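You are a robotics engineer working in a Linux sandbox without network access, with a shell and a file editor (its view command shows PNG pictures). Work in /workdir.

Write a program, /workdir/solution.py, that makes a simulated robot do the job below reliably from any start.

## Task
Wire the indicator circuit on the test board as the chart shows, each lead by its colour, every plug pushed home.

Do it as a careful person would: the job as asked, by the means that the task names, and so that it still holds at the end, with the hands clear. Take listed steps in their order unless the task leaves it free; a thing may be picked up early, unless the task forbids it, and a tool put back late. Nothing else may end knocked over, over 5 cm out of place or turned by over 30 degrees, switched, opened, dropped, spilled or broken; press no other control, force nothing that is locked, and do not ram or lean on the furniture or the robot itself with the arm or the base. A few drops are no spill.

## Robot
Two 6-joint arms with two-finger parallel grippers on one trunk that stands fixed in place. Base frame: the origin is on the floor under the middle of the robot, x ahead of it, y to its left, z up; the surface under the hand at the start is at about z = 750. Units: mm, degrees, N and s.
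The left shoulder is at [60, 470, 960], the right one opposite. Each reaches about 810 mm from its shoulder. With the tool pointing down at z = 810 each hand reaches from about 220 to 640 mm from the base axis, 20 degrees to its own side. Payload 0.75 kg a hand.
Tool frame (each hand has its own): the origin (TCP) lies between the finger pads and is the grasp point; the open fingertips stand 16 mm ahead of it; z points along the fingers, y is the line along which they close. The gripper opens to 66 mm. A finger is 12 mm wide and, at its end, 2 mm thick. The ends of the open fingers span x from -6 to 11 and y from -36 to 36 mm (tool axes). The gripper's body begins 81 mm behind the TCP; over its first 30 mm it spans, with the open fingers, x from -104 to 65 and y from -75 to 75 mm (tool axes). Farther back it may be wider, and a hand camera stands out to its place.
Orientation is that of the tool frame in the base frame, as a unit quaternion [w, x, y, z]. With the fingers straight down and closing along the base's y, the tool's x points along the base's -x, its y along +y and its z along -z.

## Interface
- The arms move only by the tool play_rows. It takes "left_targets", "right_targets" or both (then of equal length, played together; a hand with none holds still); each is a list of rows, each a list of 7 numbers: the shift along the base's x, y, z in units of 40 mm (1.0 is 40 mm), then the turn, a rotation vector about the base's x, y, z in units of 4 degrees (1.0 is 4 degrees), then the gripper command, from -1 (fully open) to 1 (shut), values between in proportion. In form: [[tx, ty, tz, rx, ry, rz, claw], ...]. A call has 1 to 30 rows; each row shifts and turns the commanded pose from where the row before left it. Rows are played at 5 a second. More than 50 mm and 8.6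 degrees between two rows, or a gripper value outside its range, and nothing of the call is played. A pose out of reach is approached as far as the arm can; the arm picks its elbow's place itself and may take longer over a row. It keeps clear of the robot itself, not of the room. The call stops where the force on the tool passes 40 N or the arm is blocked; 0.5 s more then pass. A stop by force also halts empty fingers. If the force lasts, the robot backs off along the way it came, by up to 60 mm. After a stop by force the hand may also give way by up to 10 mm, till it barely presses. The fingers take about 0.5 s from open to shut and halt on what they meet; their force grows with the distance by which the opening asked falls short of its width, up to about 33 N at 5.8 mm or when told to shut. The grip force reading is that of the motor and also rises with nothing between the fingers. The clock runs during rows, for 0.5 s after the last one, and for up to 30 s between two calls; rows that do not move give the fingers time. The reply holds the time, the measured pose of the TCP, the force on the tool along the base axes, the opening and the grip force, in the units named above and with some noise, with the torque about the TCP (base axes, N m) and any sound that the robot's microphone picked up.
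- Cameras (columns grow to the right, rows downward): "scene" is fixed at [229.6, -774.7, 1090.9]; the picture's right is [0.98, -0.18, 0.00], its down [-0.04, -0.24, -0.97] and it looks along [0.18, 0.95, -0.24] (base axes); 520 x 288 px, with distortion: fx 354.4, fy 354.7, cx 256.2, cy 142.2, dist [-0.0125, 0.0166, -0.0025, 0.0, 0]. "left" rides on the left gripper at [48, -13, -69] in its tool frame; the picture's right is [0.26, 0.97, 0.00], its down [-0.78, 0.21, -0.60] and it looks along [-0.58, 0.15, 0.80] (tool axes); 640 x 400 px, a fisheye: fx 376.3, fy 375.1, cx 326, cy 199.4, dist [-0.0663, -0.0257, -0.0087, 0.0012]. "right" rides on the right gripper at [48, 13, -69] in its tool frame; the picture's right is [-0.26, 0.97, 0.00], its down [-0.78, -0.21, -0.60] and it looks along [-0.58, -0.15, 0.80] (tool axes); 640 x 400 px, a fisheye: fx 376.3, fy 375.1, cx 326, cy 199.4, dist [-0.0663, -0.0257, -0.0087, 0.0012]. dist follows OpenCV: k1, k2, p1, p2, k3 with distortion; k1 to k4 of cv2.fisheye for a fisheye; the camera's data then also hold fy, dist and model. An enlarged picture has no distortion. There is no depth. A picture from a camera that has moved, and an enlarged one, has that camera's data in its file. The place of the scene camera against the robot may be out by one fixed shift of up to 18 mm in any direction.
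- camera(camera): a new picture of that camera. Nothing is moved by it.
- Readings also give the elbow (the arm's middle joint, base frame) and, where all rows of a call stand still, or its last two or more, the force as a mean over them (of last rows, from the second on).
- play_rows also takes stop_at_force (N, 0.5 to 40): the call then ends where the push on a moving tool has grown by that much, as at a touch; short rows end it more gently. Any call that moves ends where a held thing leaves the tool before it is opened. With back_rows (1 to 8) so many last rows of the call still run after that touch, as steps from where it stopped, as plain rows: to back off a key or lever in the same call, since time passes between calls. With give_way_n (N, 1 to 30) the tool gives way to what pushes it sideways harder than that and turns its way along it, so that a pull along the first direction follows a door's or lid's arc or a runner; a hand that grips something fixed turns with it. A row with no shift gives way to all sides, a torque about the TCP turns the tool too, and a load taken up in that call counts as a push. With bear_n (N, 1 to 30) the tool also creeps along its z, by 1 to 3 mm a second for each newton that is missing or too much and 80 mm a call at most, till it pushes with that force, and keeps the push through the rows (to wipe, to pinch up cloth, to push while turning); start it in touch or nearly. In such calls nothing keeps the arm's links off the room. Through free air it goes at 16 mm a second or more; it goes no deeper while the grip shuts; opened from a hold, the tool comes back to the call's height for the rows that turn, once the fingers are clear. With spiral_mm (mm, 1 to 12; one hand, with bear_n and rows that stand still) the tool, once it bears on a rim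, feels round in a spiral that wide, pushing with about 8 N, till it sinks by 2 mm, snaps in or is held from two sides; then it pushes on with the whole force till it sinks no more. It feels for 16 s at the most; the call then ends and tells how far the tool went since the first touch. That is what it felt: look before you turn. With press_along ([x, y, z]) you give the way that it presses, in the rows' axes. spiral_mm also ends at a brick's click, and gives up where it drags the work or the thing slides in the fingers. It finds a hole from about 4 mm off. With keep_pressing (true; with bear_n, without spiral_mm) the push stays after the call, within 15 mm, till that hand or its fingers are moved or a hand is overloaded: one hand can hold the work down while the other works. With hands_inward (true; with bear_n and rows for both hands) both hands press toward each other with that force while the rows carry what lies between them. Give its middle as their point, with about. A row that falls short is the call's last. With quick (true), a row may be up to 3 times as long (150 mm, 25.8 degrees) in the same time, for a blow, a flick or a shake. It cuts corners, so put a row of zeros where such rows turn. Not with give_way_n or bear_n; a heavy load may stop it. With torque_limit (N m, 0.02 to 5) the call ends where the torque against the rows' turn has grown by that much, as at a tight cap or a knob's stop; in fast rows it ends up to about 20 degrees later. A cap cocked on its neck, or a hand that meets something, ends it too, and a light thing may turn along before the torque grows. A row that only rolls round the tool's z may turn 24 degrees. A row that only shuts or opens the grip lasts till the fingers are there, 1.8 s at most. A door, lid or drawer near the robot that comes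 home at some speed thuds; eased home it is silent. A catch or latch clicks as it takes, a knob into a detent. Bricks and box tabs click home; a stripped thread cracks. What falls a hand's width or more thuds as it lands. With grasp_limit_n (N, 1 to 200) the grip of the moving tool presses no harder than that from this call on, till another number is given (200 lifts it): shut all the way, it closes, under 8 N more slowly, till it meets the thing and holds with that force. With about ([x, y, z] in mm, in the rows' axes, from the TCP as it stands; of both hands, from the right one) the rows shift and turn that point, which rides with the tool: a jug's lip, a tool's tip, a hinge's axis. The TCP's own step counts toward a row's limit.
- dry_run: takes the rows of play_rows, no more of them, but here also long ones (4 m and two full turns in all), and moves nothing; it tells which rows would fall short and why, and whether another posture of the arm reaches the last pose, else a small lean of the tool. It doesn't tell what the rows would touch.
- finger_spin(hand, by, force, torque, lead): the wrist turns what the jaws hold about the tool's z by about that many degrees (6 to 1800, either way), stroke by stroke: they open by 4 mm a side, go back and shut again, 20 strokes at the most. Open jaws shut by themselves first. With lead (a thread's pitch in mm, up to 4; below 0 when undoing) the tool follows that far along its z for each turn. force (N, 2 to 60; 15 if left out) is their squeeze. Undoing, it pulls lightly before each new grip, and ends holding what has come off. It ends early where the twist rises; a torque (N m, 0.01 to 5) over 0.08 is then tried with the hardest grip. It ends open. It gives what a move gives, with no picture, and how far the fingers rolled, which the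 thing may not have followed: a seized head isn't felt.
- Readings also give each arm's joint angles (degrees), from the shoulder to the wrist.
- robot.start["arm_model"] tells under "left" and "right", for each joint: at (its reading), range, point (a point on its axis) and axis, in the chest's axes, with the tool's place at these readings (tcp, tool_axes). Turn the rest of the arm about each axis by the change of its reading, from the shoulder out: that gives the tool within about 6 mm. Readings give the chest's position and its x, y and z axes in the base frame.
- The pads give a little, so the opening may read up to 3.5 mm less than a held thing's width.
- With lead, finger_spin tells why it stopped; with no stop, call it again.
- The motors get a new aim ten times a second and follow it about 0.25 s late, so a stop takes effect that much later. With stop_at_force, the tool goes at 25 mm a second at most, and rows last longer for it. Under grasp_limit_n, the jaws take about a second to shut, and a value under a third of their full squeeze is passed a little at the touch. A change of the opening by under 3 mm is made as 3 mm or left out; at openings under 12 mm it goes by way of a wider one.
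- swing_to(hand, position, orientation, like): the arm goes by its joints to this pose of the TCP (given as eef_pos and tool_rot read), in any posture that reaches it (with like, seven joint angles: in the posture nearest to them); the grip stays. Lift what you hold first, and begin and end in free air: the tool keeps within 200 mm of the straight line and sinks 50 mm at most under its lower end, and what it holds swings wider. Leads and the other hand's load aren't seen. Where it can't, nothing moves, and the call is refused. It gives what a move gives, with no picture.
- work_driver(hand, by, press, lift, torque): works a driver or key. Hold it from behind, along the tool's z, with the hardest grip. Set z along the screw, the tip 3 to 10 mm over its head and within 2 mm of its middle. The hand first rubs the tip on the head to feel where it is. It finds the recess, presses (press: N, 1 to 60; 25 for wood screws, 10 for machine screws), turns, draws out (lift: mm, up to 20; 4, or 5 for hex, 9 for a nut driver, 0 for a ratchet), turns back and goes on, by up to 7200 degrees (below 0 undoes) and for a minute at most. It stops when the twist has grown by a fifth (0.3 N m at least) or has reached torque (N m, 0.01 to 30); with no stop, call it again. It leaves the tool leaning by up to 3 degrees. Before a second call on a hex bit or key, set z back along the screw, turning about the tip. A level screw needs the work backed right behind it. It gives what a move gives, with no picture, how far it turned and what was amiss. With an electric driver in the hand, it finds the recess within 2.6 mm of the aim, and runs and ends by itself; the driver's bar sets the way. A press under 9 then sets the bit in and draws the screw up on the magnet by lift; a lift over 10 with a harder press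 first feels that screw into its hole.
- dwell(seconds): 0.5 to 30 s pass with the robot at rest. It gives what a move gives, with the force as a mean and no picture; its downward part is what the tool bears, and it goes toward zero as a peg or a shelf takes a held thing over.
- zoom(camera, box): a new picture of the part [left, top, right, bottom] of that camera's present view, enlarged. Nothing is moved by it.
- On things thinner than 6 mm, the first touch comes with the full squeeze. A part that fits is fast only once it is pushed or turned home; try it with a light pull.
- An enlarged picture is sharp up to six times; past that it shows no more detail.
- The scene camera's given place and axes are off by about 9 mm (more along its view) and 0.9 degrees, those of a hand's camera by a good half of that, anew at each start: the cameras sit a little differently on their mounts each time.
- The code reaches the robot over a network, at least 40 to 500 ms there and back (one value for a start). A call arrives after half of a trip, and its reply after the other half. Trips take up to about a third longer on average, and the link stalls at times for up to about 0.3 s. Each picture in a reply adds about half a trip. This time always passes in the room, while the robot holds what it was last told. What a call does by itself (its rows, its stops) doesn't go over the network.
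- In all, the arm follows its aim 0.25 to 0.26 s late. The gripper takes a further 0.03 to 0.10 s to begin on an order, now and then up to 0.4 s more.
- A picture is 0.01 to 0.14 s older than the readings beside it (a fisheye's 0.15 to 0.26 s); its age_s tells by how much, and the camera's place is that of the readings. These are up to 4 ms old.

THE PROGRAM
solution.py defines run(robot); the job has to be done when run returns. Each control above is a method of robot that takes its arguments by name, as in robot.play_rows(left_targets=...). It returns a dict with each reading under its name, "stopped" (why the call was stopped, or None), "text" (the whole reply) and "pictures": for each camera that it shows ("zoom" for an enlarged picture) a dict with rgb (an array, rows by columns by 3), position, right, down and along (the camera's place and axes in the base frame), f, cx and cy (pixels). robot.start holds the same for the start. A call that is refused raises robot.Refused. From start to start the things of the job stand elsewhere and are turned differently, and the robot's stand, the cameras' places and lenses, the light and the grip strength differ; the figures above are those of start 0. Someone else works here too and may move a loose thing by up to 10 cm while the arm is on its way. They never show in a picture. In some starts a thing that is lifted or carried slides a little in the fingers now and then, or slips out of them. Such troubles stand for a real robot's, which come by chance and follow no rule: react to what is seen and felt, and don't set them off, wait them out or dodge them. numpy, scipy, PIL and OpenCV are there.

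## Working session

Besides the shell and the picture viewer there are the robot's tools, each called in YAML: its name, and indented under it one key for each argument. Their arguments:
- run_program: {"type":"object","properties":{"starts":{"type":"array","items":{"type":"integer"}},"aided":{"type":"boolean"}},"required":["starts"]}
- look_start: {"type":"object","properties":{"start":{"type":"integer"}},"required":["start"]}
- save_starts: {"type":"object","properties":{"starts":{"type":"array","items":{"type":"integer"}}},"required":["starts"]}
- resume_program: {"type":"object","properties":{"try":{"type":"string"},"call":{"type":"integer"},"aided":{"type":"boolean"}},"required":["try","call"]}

Start 0 reads:
t: 0.0
left_eef_pos: [277.9, 82.6, 1074.0]
left_tool_rot: [-0.006, 0.002, 1.0, 0.01]
left_ft_force: [0.1, 0.4, 0.4]
left_ft_torque: [-0.01, -0.04, -0.03]
left_gripper_width: 65.9
left_gripper_force: 0.1
left_joint angles: [60.6, 18.8, 0.0, 61.7, 0.0, 100.8, 60.4]
left_elbow: [134.9, 335.9, 1224.9]
right_eef_pos: [365.1, -202.5, 1038.4]
right_tool_rot: [-0.008, -0.002, 1.0, -0.007]
right_ft_force: [-1.4, -1.1, -0.3]
right_ft_torque: [0.0, 0.04, 0.0]
right_gripper_width: 65.9
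right_gripper_force: 0.0
right_joint angles: [41.3, 9.9, 0.0, 81.4, 0.0, 89.9, 41.0]
right_elbow: [142.9, -397.0, 1245.1]
chest position: [-0.1, -0.1, 960.0]
chest axes: [[1.0, 0.0, 0.0], [0.0, 1.0, 0.0], [0.0, 0.0, 1.0]]
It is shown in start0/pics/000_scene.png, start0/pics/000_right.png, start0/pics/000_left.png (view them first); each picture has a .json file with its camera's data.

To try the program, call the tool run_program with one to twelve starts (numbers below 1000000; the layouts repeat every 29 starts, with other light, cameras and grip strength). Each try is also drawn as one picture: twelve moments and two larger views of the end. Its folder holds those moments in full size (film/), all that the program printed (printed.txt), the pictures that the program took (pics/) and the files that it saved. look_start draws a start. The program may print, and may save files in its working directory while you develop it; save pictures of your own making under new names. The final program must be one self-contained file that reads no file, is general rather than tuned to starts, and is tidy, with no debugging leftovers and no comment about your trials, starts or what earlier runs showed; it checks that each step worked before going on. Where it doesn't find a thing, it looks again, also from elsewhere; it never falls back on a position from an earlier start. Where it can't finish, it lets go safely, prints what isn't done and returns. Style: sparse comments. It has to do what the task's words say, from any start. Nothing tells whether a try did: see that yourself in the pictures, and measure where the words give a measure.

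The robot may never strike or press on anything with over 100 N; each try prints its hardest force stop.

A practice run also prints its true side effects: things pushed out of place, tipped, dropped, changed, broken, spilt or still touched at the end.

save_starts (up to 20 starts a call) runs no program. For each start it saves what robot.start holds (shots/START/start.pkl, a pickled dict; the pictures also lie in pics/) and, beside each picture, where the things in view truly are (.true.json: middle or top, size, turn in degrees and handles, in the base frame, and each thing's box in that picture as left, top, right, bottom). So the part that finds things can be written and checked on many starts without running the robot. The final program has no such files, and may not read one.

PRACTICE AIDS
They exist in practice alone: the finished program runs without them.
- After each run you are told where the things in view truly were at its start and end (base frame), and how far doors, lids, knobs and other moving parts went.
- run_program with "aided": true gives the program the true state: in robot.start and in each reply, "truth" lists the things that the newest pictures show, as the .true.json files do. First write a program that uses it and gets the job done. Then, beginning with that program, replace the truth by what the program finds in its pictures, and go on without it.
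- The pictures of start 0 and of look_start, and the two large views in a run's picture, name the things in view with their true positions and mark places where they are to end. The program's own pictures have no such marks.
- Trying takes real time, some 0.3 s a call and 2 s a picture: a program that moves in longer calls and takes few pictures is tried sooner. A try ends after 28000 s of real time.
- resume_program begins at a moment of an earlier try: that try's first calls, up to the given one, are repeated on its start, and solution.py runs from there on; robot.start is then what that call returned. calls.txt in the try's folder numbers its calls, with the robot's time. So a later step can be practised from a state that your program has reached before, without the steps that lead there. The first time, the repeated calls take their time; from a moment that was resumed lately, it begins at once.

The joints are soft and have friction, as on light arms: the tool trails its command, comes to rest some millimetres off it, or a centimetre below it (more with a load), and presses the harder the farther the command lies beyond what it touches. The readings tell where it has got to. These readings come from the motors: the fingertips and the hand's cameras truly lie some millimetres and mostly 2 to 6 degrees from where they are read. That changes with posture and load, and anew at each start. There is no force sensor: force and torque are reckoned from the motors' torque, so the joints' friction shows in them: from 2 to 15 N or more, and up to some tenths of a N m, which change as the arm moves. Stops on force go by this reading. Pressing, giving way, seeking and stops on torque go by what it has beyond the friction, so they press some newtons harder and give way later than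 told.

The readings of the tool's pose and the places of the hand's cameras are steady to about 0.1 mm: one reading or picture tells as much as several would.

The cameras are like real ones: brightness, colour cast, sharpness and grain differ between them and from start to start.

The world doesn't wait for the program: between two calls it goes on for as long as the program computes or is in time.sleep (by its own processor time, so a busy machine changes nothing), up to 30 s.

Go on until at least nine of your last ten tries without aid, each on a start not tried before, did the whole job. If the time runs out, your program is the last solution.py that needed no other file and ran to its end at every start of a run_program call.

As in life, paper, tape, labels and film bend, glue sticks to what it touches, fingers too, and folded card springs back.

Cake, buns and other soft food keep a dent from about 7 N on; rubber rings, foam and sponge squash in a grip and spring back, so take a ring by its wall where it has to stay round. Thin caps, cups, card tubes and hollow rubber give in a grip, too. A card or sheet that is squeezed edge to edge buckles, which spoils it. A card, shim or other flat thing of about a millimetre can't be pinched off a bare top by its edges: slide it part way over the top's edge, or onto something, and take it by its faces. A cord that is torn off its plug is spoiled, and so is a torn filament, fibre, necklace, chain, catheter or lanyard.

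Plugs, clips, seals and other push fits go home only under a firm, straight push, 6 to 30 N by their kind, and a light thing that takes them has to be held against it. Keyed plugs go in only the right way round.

```bash
cd /workdir; ls -laR . | head -50; for f in start0/pics/*.json; do echo $f; cat $f; echo; done; nproc; free -g; python3 -V
```

```text
.:
total 16
drwxr-xr-x  4 agent agent 4096 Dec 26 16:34 .
drwxr-xr-x 22 root  root  4096 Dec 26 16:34 ..
drwxr-xr-x  2 agent agent 4096 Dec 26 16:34 pics
drwxr-xr-x  3 agent agent 4096 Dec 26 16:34 start0

./pics:
total 8
drwxr-xr-x 2 agent agent 4096 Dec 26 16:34 .
drwxr-xr-x 4 agent agent 4096 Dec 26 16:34 ..

./start0:
total 12
drwxr-xr-x 3 agent agent 4096 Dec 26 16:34 .
drwxr-xr-x 4 agent agent 4096 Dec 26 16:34 ..
drwxr-xr-x 2 agent agent 4096 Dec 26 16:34 pics

./start0/pics:
total 940
drwxr-xr-x 2 agent agent   4096 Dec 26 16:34 .
drwxr-xr-x 3 agent agent   4096 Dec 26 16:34 ..
-rw-r--r-- 1 agent agent    272 Jan  1  1970 000_left.json
-rw-r--r-- 1 agent agent 335234 Jan  1  1970 000_left.png
-rw-r--r-- 1 agent agent    276 Jan  1  1970 000_right.json
-rw-r--r-- 1 agent agent 364189 Jan  1  1970 000_right.png
-rw-r--r-- 1 agent agent    273 Jan  1  1970 000_scene.json
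-rw-r--r-- 1 agent agent 238611 Jan  1  1970 000_scene.png
start0/pics/000_left.json
{"position": [230.5, 68.8, 1143.1], "right": [-0.2543, 0.9669, 0.0205], "down": [0.7825, 0.1933, 0.5919], "along": [0.5684, 0.1665, -0.8057], "f": 376.3, "cx": 326.0, "cy": 199.4, "fy": 375.1, "dist": [-0.0663, -0.0257, -0.0087, 0.0012], "model": "fisheye", "age_s": 0.18}
start0/pics/000_right.json
{"position": [318.2, -189.3, 1108.4], "right": [0.2507, 0.9679, -0.0193], "down": [0.7862, -0.1919, 0.5874], "along": [0.5648, -0.1625, -0.809], "f": 376.3, "cx": 326.0, "cy": 199.4, "fy": 375.1, "dist": [-0.0663, -0.0257, -0.0087, 0.0012], "model": "fisheye", "age_s": 0.222}
start0/pics/000_scene.json
{"position": [229.6, -774.7, 1090.9], "right": [0.9829, -0.1839, 0.0], "down": [-0.0445, -0.2376, -0.9704], "along": [0.1785, 0.9538, -0.2417], "f": 354.4, "cx": 256.2, "cy": 142.2, "fy": 354.7, "dist": [-0.0125, 0.0166, -0.0025, 0.0, 0], "model": "radial", "age_s": 0.109}
2
               total        used        free      shared  buff/cache   available
Mem:               3           0           3           0           0           3
Swap:              0           0           0
Python 3.13.15
```

View /workdir/start0/pics/000_scene.png

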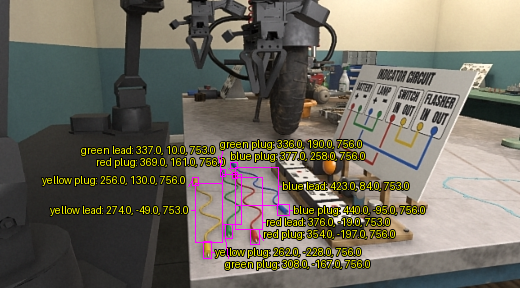

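View /workdir/start0/pics/000_right.png

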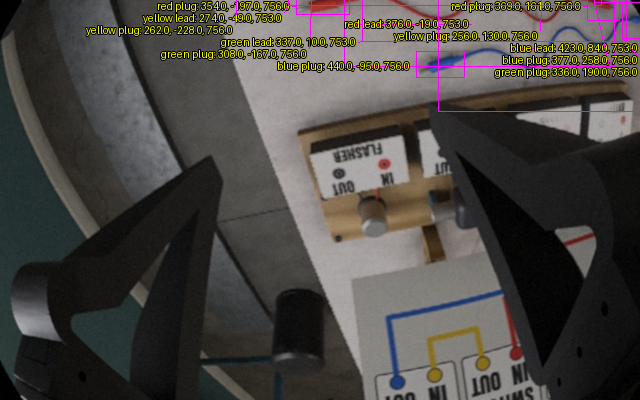

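View /workdir/start0/pics/000_left.png

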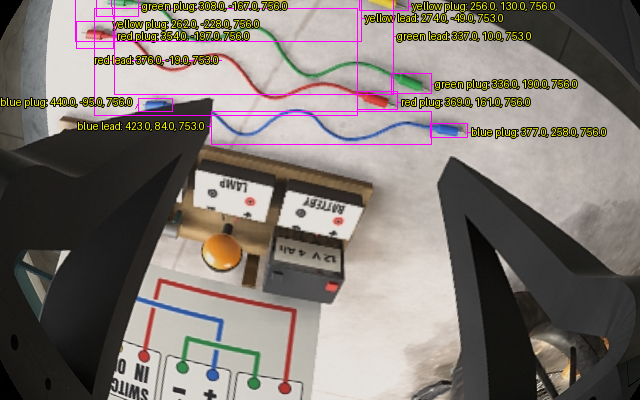

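save_starts:
  starts: [0,1,2,3,4,5,6,7,8,9,10,11,12,13,14,15,16,17,18,19]

```text
shots/0: start.pkl, pics/000_scene.true.json, pics/000_right.true.json, pics/000_left.true.json
shots/1: start.pkl, pics/000_scene.true.json, pics/000_right.true.json, pics/000_left.true.json
shots/2: start.pkl, pics/000_scene.true.json, pics/000_right.true.json, pics/000_left.true.json
shots/3: start.pkl, pics/000_scene.true.json, pics/000_right.true.json, pics/000_left.true.json
shots/4: start.pkl, pics/000_scene.true.json, pics/000_right.true.json, pics/000_left.true.json
shots/5: start.pkl, pics/000_scene.true.json, pics/000_right.true.json, pics/000_left.true.json
shots/6: start.pkl, pics/000_scene.true.json, pics/000_right.true.json, pics/000_left.true.json
shots/7: start.pkl, pics/000_scene.true.json, pics/000_right.true.json, pics/000_left.true.json
shots/8: start.pkl, pics/000_scene.true.json, pics/000_right.true.json, pics/000_left.true.json
shots/9: start.pkl, pics/000_scene.true.json, pics/000_right.true.json, pics/000_left.true.json
shots/10: start.pkl, pics/000_scene.true.json, pics/000_right.true.json, pics/000_left.true.json
shots/11: start.pkl, pics/000_scene.true.json, pics/000_right.true.json, pics/000_left.true.json
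shots/12: start.pkl, pics/000_scene.true.json, pics/000_right.true.json, pics/000_left.true.json
shots/13: start.pkl, pics/000_scene.true.json, pics/000_right.true.json, pics/000_left.true.json
shots/14: start.pkl, pics/000_scene.true.json, pics/000_right.true.json, pics/000_left.true.json
shots/15: start.pkl, pics/000_scene.true.json, pics/000_right.true.json, pics/000_left.true.json
shots/16: start.pkl, pics/000_scene.true.json, pics/000_right.true.json, pics/000_left.true.json
shots/17: start.pkl, pics/000_scene.true.json, pics/000_right.true.json, pics/000_left.true.json
shots/18: start.pkl, pics/000_scene.true.json, pics/000_right.true.json, pics/000_left.true.json
shots/19: start.pkl, pics/000_scene.true.json, pics/000_right.true.json, pics/000_left.true.json
```

look_start:
  start: 1

```text
t: 0.0
left_eef_pos: [373.6, 187.2, 1000.6]
left_tool_rot: [-0.008, 0.002, 1.0, 0.007]
left_ft_force: [-0.9, -0.2, -1.1]
left_ft_torque: [0.05, 0.03, -0.04]
left_gripper_width: 66.0
left_gripper_force: 0.2
left_joint angles: [42.0, 13.7, 0.0, 83.4, 0.0, 84.1, 41.8]
left_elbow: [155.9, 383.8, 1237.0]
right_eef_pos: [322.1, -144.5, 1000.2]
right_tool_rot: [-0.007, -0.002, 1.0, -0.009]
right_ft_force: [1.1, -0.8, 0.1]
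right_ft_torque: [0.04, -0.06, 0.03]
right_gripper_width: 66.0
right_gripper_force: 0.1
right_joint angles: [51.1, 12.9, 0.0, 84.6, 0.0, 83.8, 50.9]
right_elbow: [139.1, -373.0, 1239.1]
chest position: [0.4, -0.1, 960.0]
chest axes: [[1.0, 0.0, 0.0], [0.0, 1.0, 0.0], [0.0, 0.0, 1.0]]
pictures: runs/002_start1/pics/000_scene.png, runs/002_start1/pics/000_right.png, runs/002_start1/pics/000_left.png
```

```bash
cd /workdir; ls shots/0 shots/0/pics; for f in shots/0/pics/*.true.json; do echo $f; cat $f; echo; done; python3 -c "
import pickle
d=pickle.load(open('shots/0/start.pkl','rb'))
for k,v in d.items():
    if k=='pictures':
        for c,p in v.items(): print(c,{a:(b if a!='rgb' else b.shape) for a,b in p.items()})
    else: print(k,repr(v))
"; pip list 2>/dev/null
```

```text
shots/0:
pics
start.pkl

shots/0/pics:
000_left.json
000_left.png
000_left.true.json
000_right.json
000_right.png
000_right.true.json
000_scene.json
000_scene.png
000_scene.true.json
shots/0/pics/000_left.true.json
{"time_s": 0.0, "things": [{"name": "red lead", "centre": [376.0, -19.0, 753.0], "corners": [[355.0, -174.0, 756.0], [355.0, -174.0, 756.0], [368.0, 138.0, 756.0], [368.0, 138.0, 756.0]], "top_z": 756.0, "box": [94, 8, 357, 115]}, {"name": "red plug", "centre": [369.0, 161.0, 756.0], "size": [12.0, 12.0, 50.0], "yaw": 7.0, "tilt": 90, "foot_top_z": [750.0, 762.0], "box": [357, 91, 397, 109]}, {"name": "red plug", "centre": [354.0, -197.0, 756.0], "size": [12.0, 12.0, 50.0], "yaw": -10.0, "tilt": 90, "foot_top_z": [750.0, 762.0], "box": [76, 21, 113, 48]}, {"name": "yellow lead", "centre": [274.0, -49.0, 753.0], "corners": [[256.0, 107.0, 756.0], [262.0, -205.0, 756.0], [262.0, -205.0, 756.0], [256.0, 107.0, 756.0]], "top_z": 756.0, "box": [75, -76, 361, 41]}, {"name": "yellow plug",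 "centre": [256.0, 130.0, 756.0], "size": [12.0, 12.0, 50.0], "yaw": 8.0, "tilt": 90, "foot_top_z": [750.0, 762.0], "box": [359, -9, 408, 10]}, {"name": "yellow plug", "centre": [262.0, -228.0, 756.0], "size": [12.0, 12.0, 50.0], "yaw": -7.0, "tilt": 90, "foot_top_z": [750.0, 762.0], "box": [69, -45, 109, -14]}, {"name": "blue lead", "centre": [423.0, 84.0, 753.0], "corners": [[381.0, 235.0, 756.0], [436.0, -72.0, 756.0], [436.0, -72.0, 756.0], [381.0, 235.0, 756.0]], "top_z": 756.0, "box": [211, 111, 431, 144]}, {"name": "blue plug", "centre": [377.0, 258.0, 756.0], "size": [12.0, 12.0, 50.0], "yaw": 17.0, "tilt": 90, "foot_top_z": [750.0, 762.0], "box": [430, 123, 467, 137]}, {"name": "blue plug", "centre": [440.0, -95.0, 756.0], "size": [12.0, 12.0, 50.0], "yaw": 2.0, "tilt": 90, "foot_top_z": [750.0, 762.0], "box": [138, 98, 172, 111]}, {"name": "green lead", "centre": [337.0, 10.0, 753.0], "corners": [[310.0, -144.0, 756.0], [310.0, -144.0, 756.0], [335.0, 167.0, 756.0], [335.0, 167.0, 756.0]], "top_z": 756.0, "box": [114, -22, 393, 94]}, {"name": "green plug", "centre": [336.0, 190.0, 756.0], "size": [12.0, 12.0, 50.0], "yaw": 4.0, "tilt": 90, "foot_top_z": [750.0, 762.0], "box": [391, 73, 431, 93]}, {"name": "green plug", "centre": [308.0, -167.0, 756.0], "size": [12.0, 12.0, 50.0], "yaw": -11.0, "tilt": 90, "foot_top_z": [750.0, 762.0], "box": [96, -14, 138, 16]}]}
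shots/0/pics/000_right.true.json
{"time_s": 0.0, "things": [{"name": "red lead", "centre": [376.0, -19.0, 753.0], "corners": [[355.0, -174.0, 756.0], [355.0, -174.0, 756.0], [368.0, 138.0, 756.0], [368.0, 138.0, 756.0]], "top_z": 756.0, "box": [344, -60, 614, 66]}, {"name": "red plug", "centre": [369.0, 161.0, 756.0], "size": [12.0, 12.0, 50.0], "yaw": 7.0, "tilt": 90, "foot_top_z": [750.0, 762.0], "box": [587, -10, 619, 20]}, {"name": "red plug", "centre": [354.0, -197.0, 756.0], "size": [12.0, 12.0, 50.0], "yaw": -10.0, "tilt": 90, "foot_top_z": [750.0, 762.0], "box": [296, -3, 349, 14]}, {"name": "yellow lead", "centre": [274.0, -49.0, 753.0], "corners": [[256.0, 107.0, 756.0], [262.0, -205.0, 756.0], [262.0, -205.0, 756.0], [256.0, 107.0, 756.0]], "top_z": 756.0, "box": [288, -135, 601, 5]}, {"name": "yellow plug", "centre": [256.0, 130.0, 756.0], "size": [12.0, 12.0, 50.0], "yaw": 8.0, "tilt": 90, "foot_top_z": [750.0, 762.0], "box": [544, -90, 589, -53]}, {"name": "yellow plug", "centre": [262.0, -228.0, 756.0], "size": [12.0, 12.0, 50.0], "yaw": -7.0, "tilt": 90, "foot_top_z": [750.0, 762.0], "box": [239, -76, 291, -56]}, {"name": "blue lead", "centre": [423.0, 84.0, 753.0], "corners": [[381.0, 235.0, 756.0], [436.0, -72.0, 756.0], [436.0, -72.0, 756.0], [381.0, 235.0, 756.0]], "top_z": 756.0, "box": [438, -60, 658, 111]}, {"name": "blue plug", "centre": [377.0, 258.0, 756.0], "size": [12.0, 12.0, 50.0], "yaw": 17.0, "tilt": 90, "foot_top_z": [750.0, 762.0], "box": [622, 2, 650, 38]}, {"name": "blue plug", "centre": [440.0, -95.0, 756.0], "size": [12.0, 12.0, 50.0], "yaw": 2.0, "tilt": 90, "foot_top_z": [750.0, 762.0], "box": [416, 51, 464, 77]}, {"name": "green lead", "centre": [337.0, 10.0, 753.0], "corners": [[310.0, -144.0, 756.0], [310.0, -144.0, 756.0], [335.0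, 167.0, 756.0], [335.0, 167.0, 756.0]], "top_z": 756.0, "box": [362, -93, 626, 41]}, {"name": "green plug", "centre": [336.0, 190.0, 756.0], "size": [12.0, 12.0, 50.0], "yaw": 4.0, "tilt": 90, "foot_top_z": [750.0, 762.0], "box": [594, -28, 625, 2]}, {"name": "green plug", "centre": [308.0, -167.0, 756.0], "size": [12.0, 12.0, 50.0], "yaw": -11.0, "tilt": 90, "foot_top_z": [750.0, 762.0], "box": [313, -51, 369, -35]}]}
shots/0/pics/000_scene.true.json
{"time_s": 0.0, "things": [{"name": "red lead", "centre": [376.0, -19.0, 753.0], "corners": [[355.0, -174.0, 756.0], [355.0, -174.0, 756.0], [368.0, 138.0, 756.0], [368.0, 138.0, 756.0]], "top_z": 756.0, "box": [235, 177, 262, 229]}, {"name": "red plug", "centre": [369.0, 161.0, 756.0], "size": [12.0, 12.0, 50.0], "yaw": 7.0, "tilt": 90, "foot_top_z": [750.0, 762.0], "box": [232, 172, 237, 178]}, {"name": "red plug", "centre": [354.0, -197.0, 756.0], "size": [12.0, 12.0, 50.0], "yaw": -10.0, "tilt": 90, "foot_top_z": [750.0, 762.0], "box": [250, 229, 259, 244]}, {"name": "yellow lead", "centre": [274.0, -49.0, 753.0], "corners": [[256.0, 107.0, 756.0], [262.0, -205.0, 756.0], [262.0, -205.0, 756.0], [256.0, 107.0, 756.0]], "top_z": 756.0, "box": [195, 183, 222, 242]}, {"name": "yellow plug", "centre": [256.0, 130.0, 756.0], "size": [12.0, 12.0, 50.0], "yaw": 8.0, "tilt": 90, "foot_top_z": [750.0, 762.0], "box": [192, 177, 198, 185]}, {"name": "yellow plug", "centre": [262.0, -228.0, 756.0], "size": [12.0, 12.0, 50.0], "yaw": -7.0, "tilt": 90, "foot_top_z": [750.0, 762.0], "box": [203, 241, 211, 258]}, {"name": "blue lead", "centre": [423.0, 84.0, 753.0], "corners": [[381.0, 235.0, 756.0], [436.0, -72.0, 756.0], [436.0, -72.0, 756.0], [381.0, 235.0, 756.0]], "top_z": 756.0, "box": [235, 167, 278, 205]}, {"name": "blue plug",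 "centre": [377.0, 258.0, 756.0], "size": [12.0, 12.0, 50.0], "yaw": 17.0, "tilt": 90, "foot_top_z": [750.0, 762.0], "box": [230, 162, 237, 168]}, {"name": "blue plug", "centre": [440.0, -95.0, 756.0], "size": [12.0, 12.0, 50.0], "yaw": 2.0, "tilt": 90, "foot_top_z": [750.0, 762.0], "box": [277, 204, 289, 215]}, {"name": "green lead", "centre": [337.0, 10.0, 753.0], "corners": [[310.0, -144.0, 756.0], [310.0, -144.0, 756.0], [335.0, 167.0, 756.0], [335.0, 167.0, 756.0]], "top_z": 756.0, "box": [222, 174, 241, 224]}, {"name": "green plug", "centre": [336.0, 190.0, 756.0], "size": [12.0, 12.0, 50.0], "yaw": 4.0, "tilt": 90, "foot_top_z": [750.0, 762.0], "box": [220, 169, 225, 176]}, {"name": "green plug", "centre": [308.0, -167.0, 756.0], "size": [12.0, 12.0, 50.0], "yaw": -11.0, "tilt": 90, "foot_top_z": [750.0, 762.0], "box": [225, 224, 232, 238]}]}
stopped None
text 't: 0.0\nleft_eef_pos: [277.9, 82.6, 1074.0]\nleft_tool_rot: [-0.006, 0.002, 1.0, 0.01]\nleft_ft_force: [0.1, 0.4, 0.4]\nleft_ft_torque: [-0.01, -0.04, -0.03]\nleft_gripper_width: 65.9\nleft_gripper_force: 0.1\nleft_joint angles: [60.6, 18.8, 0.0, 61.7, 0.0, 100.8, 60.4]\nleft_elbow: [134.9, 335.9, 1224.9]\nright_eef_pos: [365.1, -202.5, 1038.4]\nright_tool_rot: [-0.008, -0.002, 1.0, -0.007]\nright_ft_force: [-1.4, -1.1, -0.3]\nright_ft_torque: [0.0, 0.04, 0.0]\nright_gripper_width: 65.9\nright_gripper_force: 0.0\nright_joint angles: [41.3, 9.9, 0.0, 81.4, 0.0, 89.9, 41.0]\nright_elbow: [142.9, -397.0, 1245.1]\nchest position: [-0.1, -0.1, 960.0]\nchest axes: [[1.0, 0.0, 0.0], [0.0, 1.0, 0.0], [0.0, 0.0, 1.0]]'
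t 0.0
left_eef_pos [277.9, 82.6, 1074.0]
left_tool_rot [-0.006, 0.002, 1.0, 0.01]
left_ft_force [0.1, 0.4, 0.4]
left_ft_torque [-0.01, -0.04, -0.03]
left_gripper_width 65.9
left_gripper_force 0.1
left_joint angles [60.6, 18.8, 0.0, 61.7, 0.0, 100.8, 60.4]
left_elbow [134.9, 335.9, 1224.9]
right_eef_pos [365.1, -202.5, 1038.4]
right_tool_rot [-0.008, -0.002, 1.0, -0.007]
right_ft_force [-1.4, -1.1, -0.3]
right_ft_torque [0.0, 0.04, 0.0]
right_gripper_width 65.9
right_gripper_force 0.0
right_joint angles [41.3, 9.9, 0.0, 81.4, 0.0, 89.9, 41.0]
right_elbow [142.9, -397.0, 1245.1]
chest position [-0.1, -0.1, 960.0]
chest axes [[1.0, 0.0, 0.0], [0.0, 1.0, 0.0], [0.0, 0.0, 1.0]]
scene {'position': array([ 229.6, -774.7, 1090.9]), 'right': array([ 0.9829, -0.1839,  0.    ]), 'down': array([-0.0445, -0.2376, -0.9704]), 'along': array([ 0.1785,  0.9538, -0.2417]), 'f': 354.4, 'cx': 256.2, 'cy': 142.2, 'fy': 354.7, 'dist': array([-0.0125,  0.0166, -0.0025,  0.    ,  0.    ]), 'model': 'radial', 'age_s': 0.109, 'rgb': (288, 520, 3)}
right {'position': array([ 318.2, -189.3, 1108.4]), 'right': array([ 0.2507,  0.9679, -0.0193]), 'down': array([ 0.7862, -0.1919,  0.5874]), 'along': array([ 0.5648, -0.1625, -0.809 ]), 'f': 376.3, 'cx': 326.0, 'cy': 199.4, 'fy': 375.1, 'dist': array([-0.0663, -0.0257, -0.0087,  0.0012]), 'model': 'fisheye', 'age_s': 0.222, 'rgb': (400, 640, 3)}
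left {'position': array([ 230.5,   68.8, 1143.1]), 'right': array([-0.2543,  0.9669,  0.0205]), 'down': array([0.7825, 0.1933, 0.5919]), 'along': array([ 0.5684,  0.1665, -0.8057]), 'f': 376.3, 'cx': 326.0, 'cy': 199.4, 'fy': 375.1, 'dist': array([-0.0663, -0.0257, -0.0087,  0.0012]), 'model': 'fisheye', 'age_s': 0.18, 'rgb': (400, 640, 3)}
arm_model {'left': {'at': [60.65, 18.85, 0.0, 61.75, 0.03, 100.76, 60.42], 'range': [[-175.0, 175.0], [-104.0, 70.0], [0.0, 0.0], [2.0, 178.0], [-175.0, 175.0], [-105.0, 126.0], [-175.0, 175.0]], 'point': [[60.0, 470.0, -48.0], [60.0, 470.0, 0.0], [60.0, 470.0, 0.0], [135.1, 336.4, 264.7], [231.9, 164.4, 297.4], [280.2, 78.4, 313.7], [279.0, 80.6, 209.0]], 'axis': [[0.0, 0.0, -1.0], [0.8716, 0.4902, 0.0], [0.0, 0.0, 0.0], [0.8716, 0.4902, 0.0], [-0.4836, 0.8599, -0.1634], [0.8716, 0.4901, -0.0006], [0.0121, -0.0204, 0.9997]], 'slides': [False, False, False, False, False, False, False], 'tcp': [277.9, 82.5, 114.0], 'tool_axes': [[-0.9999, 0.0032, 0.0114], [0.0034, 0.9998, 0.0203], [-0.0113, 0.0204, -0.9997]]}, 'right': {'at': [41.25, 9.92, 0.0, 81.44, 0.04, 89.89, 40.98], 'range': [[-175.0, 175.0], [-104.0, 70.0], [0.0, 0.0], [2.0, 178.0], [-175.0, 175.0], [-105.0, 126.0], [-175.0, 175.0]], 'point': [[60.0, -470.0, -48.1], [60.0, -470.0, 0.0], [60.0, -470.0, 0.0], [142.9, -397.3, 285.3], [293.3, -265.4, 280.5], [368.4, -199.5, 278.2], [366.7, -201.0, 173.4]], 'axis': [[0.0, 0.0, 1.0], [-0.6594, 0.7518, 0.0], [0.0, 0.0, 0.0], [-0.6594, 0.7518, 0.0], [0.7516, 0.6592, -0.0237], [-0.6593, 0.7518, 0.0006], [-0.0168, -0.0139, -0.9998]], 'slides': [False, False, False, False, False, False, False], 'tcp': [365.1, -202.3, 78.5], 'tool_axes': [[-0.9999, -0.0039, 0.0161], [-0.0041, 0.9999, -0.0139], [-0.016, -0.0139, -0.9998]]}}
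```

save_starts:
  starts: [20,21,22,23,24,25,26,27,28]

```text
shots/20: start.pkl, pics/000_scene.true.json, pics/000_right.true.json, pics/000_left.true.json
shots/21: start.pkl, pics/000_scene.true.json, pics/000_right.true.json, pics/000_left.true.json
shots/22: start.pkl, pics/000_scene.true.json, pics/000_right.true.json, pics/000_left.true.json
shots/23: start.pkl, pics/000_scene.true.json, pics/000_right.true.json, pics/000_left.true.json
shots/24: start.pkl, pics/000_scene.true.json, pics/000_right.true.json, pics/000_left.true.json
shots/25: start.pkl, pics/000_scene.true.json, pics/000_right.true.json, pics/000_left.true.json
shots/26: start.pkl, pics/000_scene.true.json, pics/000_right.true.json, pics/000_left.true.json
shots/27: start.pkl, pics/000_scene.true.json, pics/000_right.true.json, pics/000_left.true.json
shots/28: start.pkl, pics/000_scene.true.json, pics/000_right.true.json, pics/000_left.true.json
```

```bash
cd /workdir; mkdir -p dev view; cat > dev/mont.py <<'E'
import sys, pickle, numpy as np, cv2
def mont(ims, cols, scale=1):
    h,w=ims[0].shape[:2]
    rows=(len(ims)+cols-1)//cols
    M=np.zeros((rows*h,cols*w,3),np.uint8)
    for i,im in enumerate(ims):
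        M[i//cols*h:i//cols*h+h,i%cols*w:i%cols*w+w]=cv2.resize(im,(w,h))
    if scale!=1: M=cv2.resize(M,None,fx=scale,fy=scale,interpolation=cv2.INTER_CUBIC)
    return M
if __name__=='__main__':
    for cam in ['scene','left','right']:
        for k,rng in enumerate([range(0,9),range(9,18),range(18,29)]):
            ims=[]
            for s in rng:
                d=pickle.load(open(f'shots/{s}/start.pkl','rb'))
                im=d['pictures'][cam]['rgb'][:,:,::-1].copy()
                cv2.putText(im,str(s),(5,25),0,0.8,(0,255,255),2)
                ims.append(im)
            cv2.imwrite(f'view/{cam}{k}.png',mont(ims,3))
E
python3 dev/mont.py; which gcc g++ cc; python3 -c "import cv2,scipy,numpy;print(cv2.__version__,scipy.__version__,numpy.__version__)"; python3 -c "import torch" ; python3 -c "import sklearn"; python3 -c "import matplotlib"
```

```text
4.12.0 1.16.1 2.3.5which: no gcc in (/usr/local/sbin:/usr/local/bin:/usr/sbin:/usr/bin:/sbin:/bin)
which: no g++ in (/usr/local/sbin:/usr/local/bin:/usr/sbin:/usr/bin:/sbin:/bin)
which: no cc in (/usr/local/sbin:/usr/local/bin:/usr/sbin:/usr/bin:/sbin:/bin)
Traceback (most recent call last):
  File "<string>", line 1, in <module>
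    import torch
ModuleNotFoundError: No module named 'torch'
Traceback (most recent call last):
  File "<string>", line 1, in <module>
    import sklearn
ModuleNotFoundError: No module named 'sklearn'
Traceback (most recent call last):
  File "<string>", line 1, in <module>
    import matplotlib
ModuleNotFoundError: No module named 'matplotlib'
```

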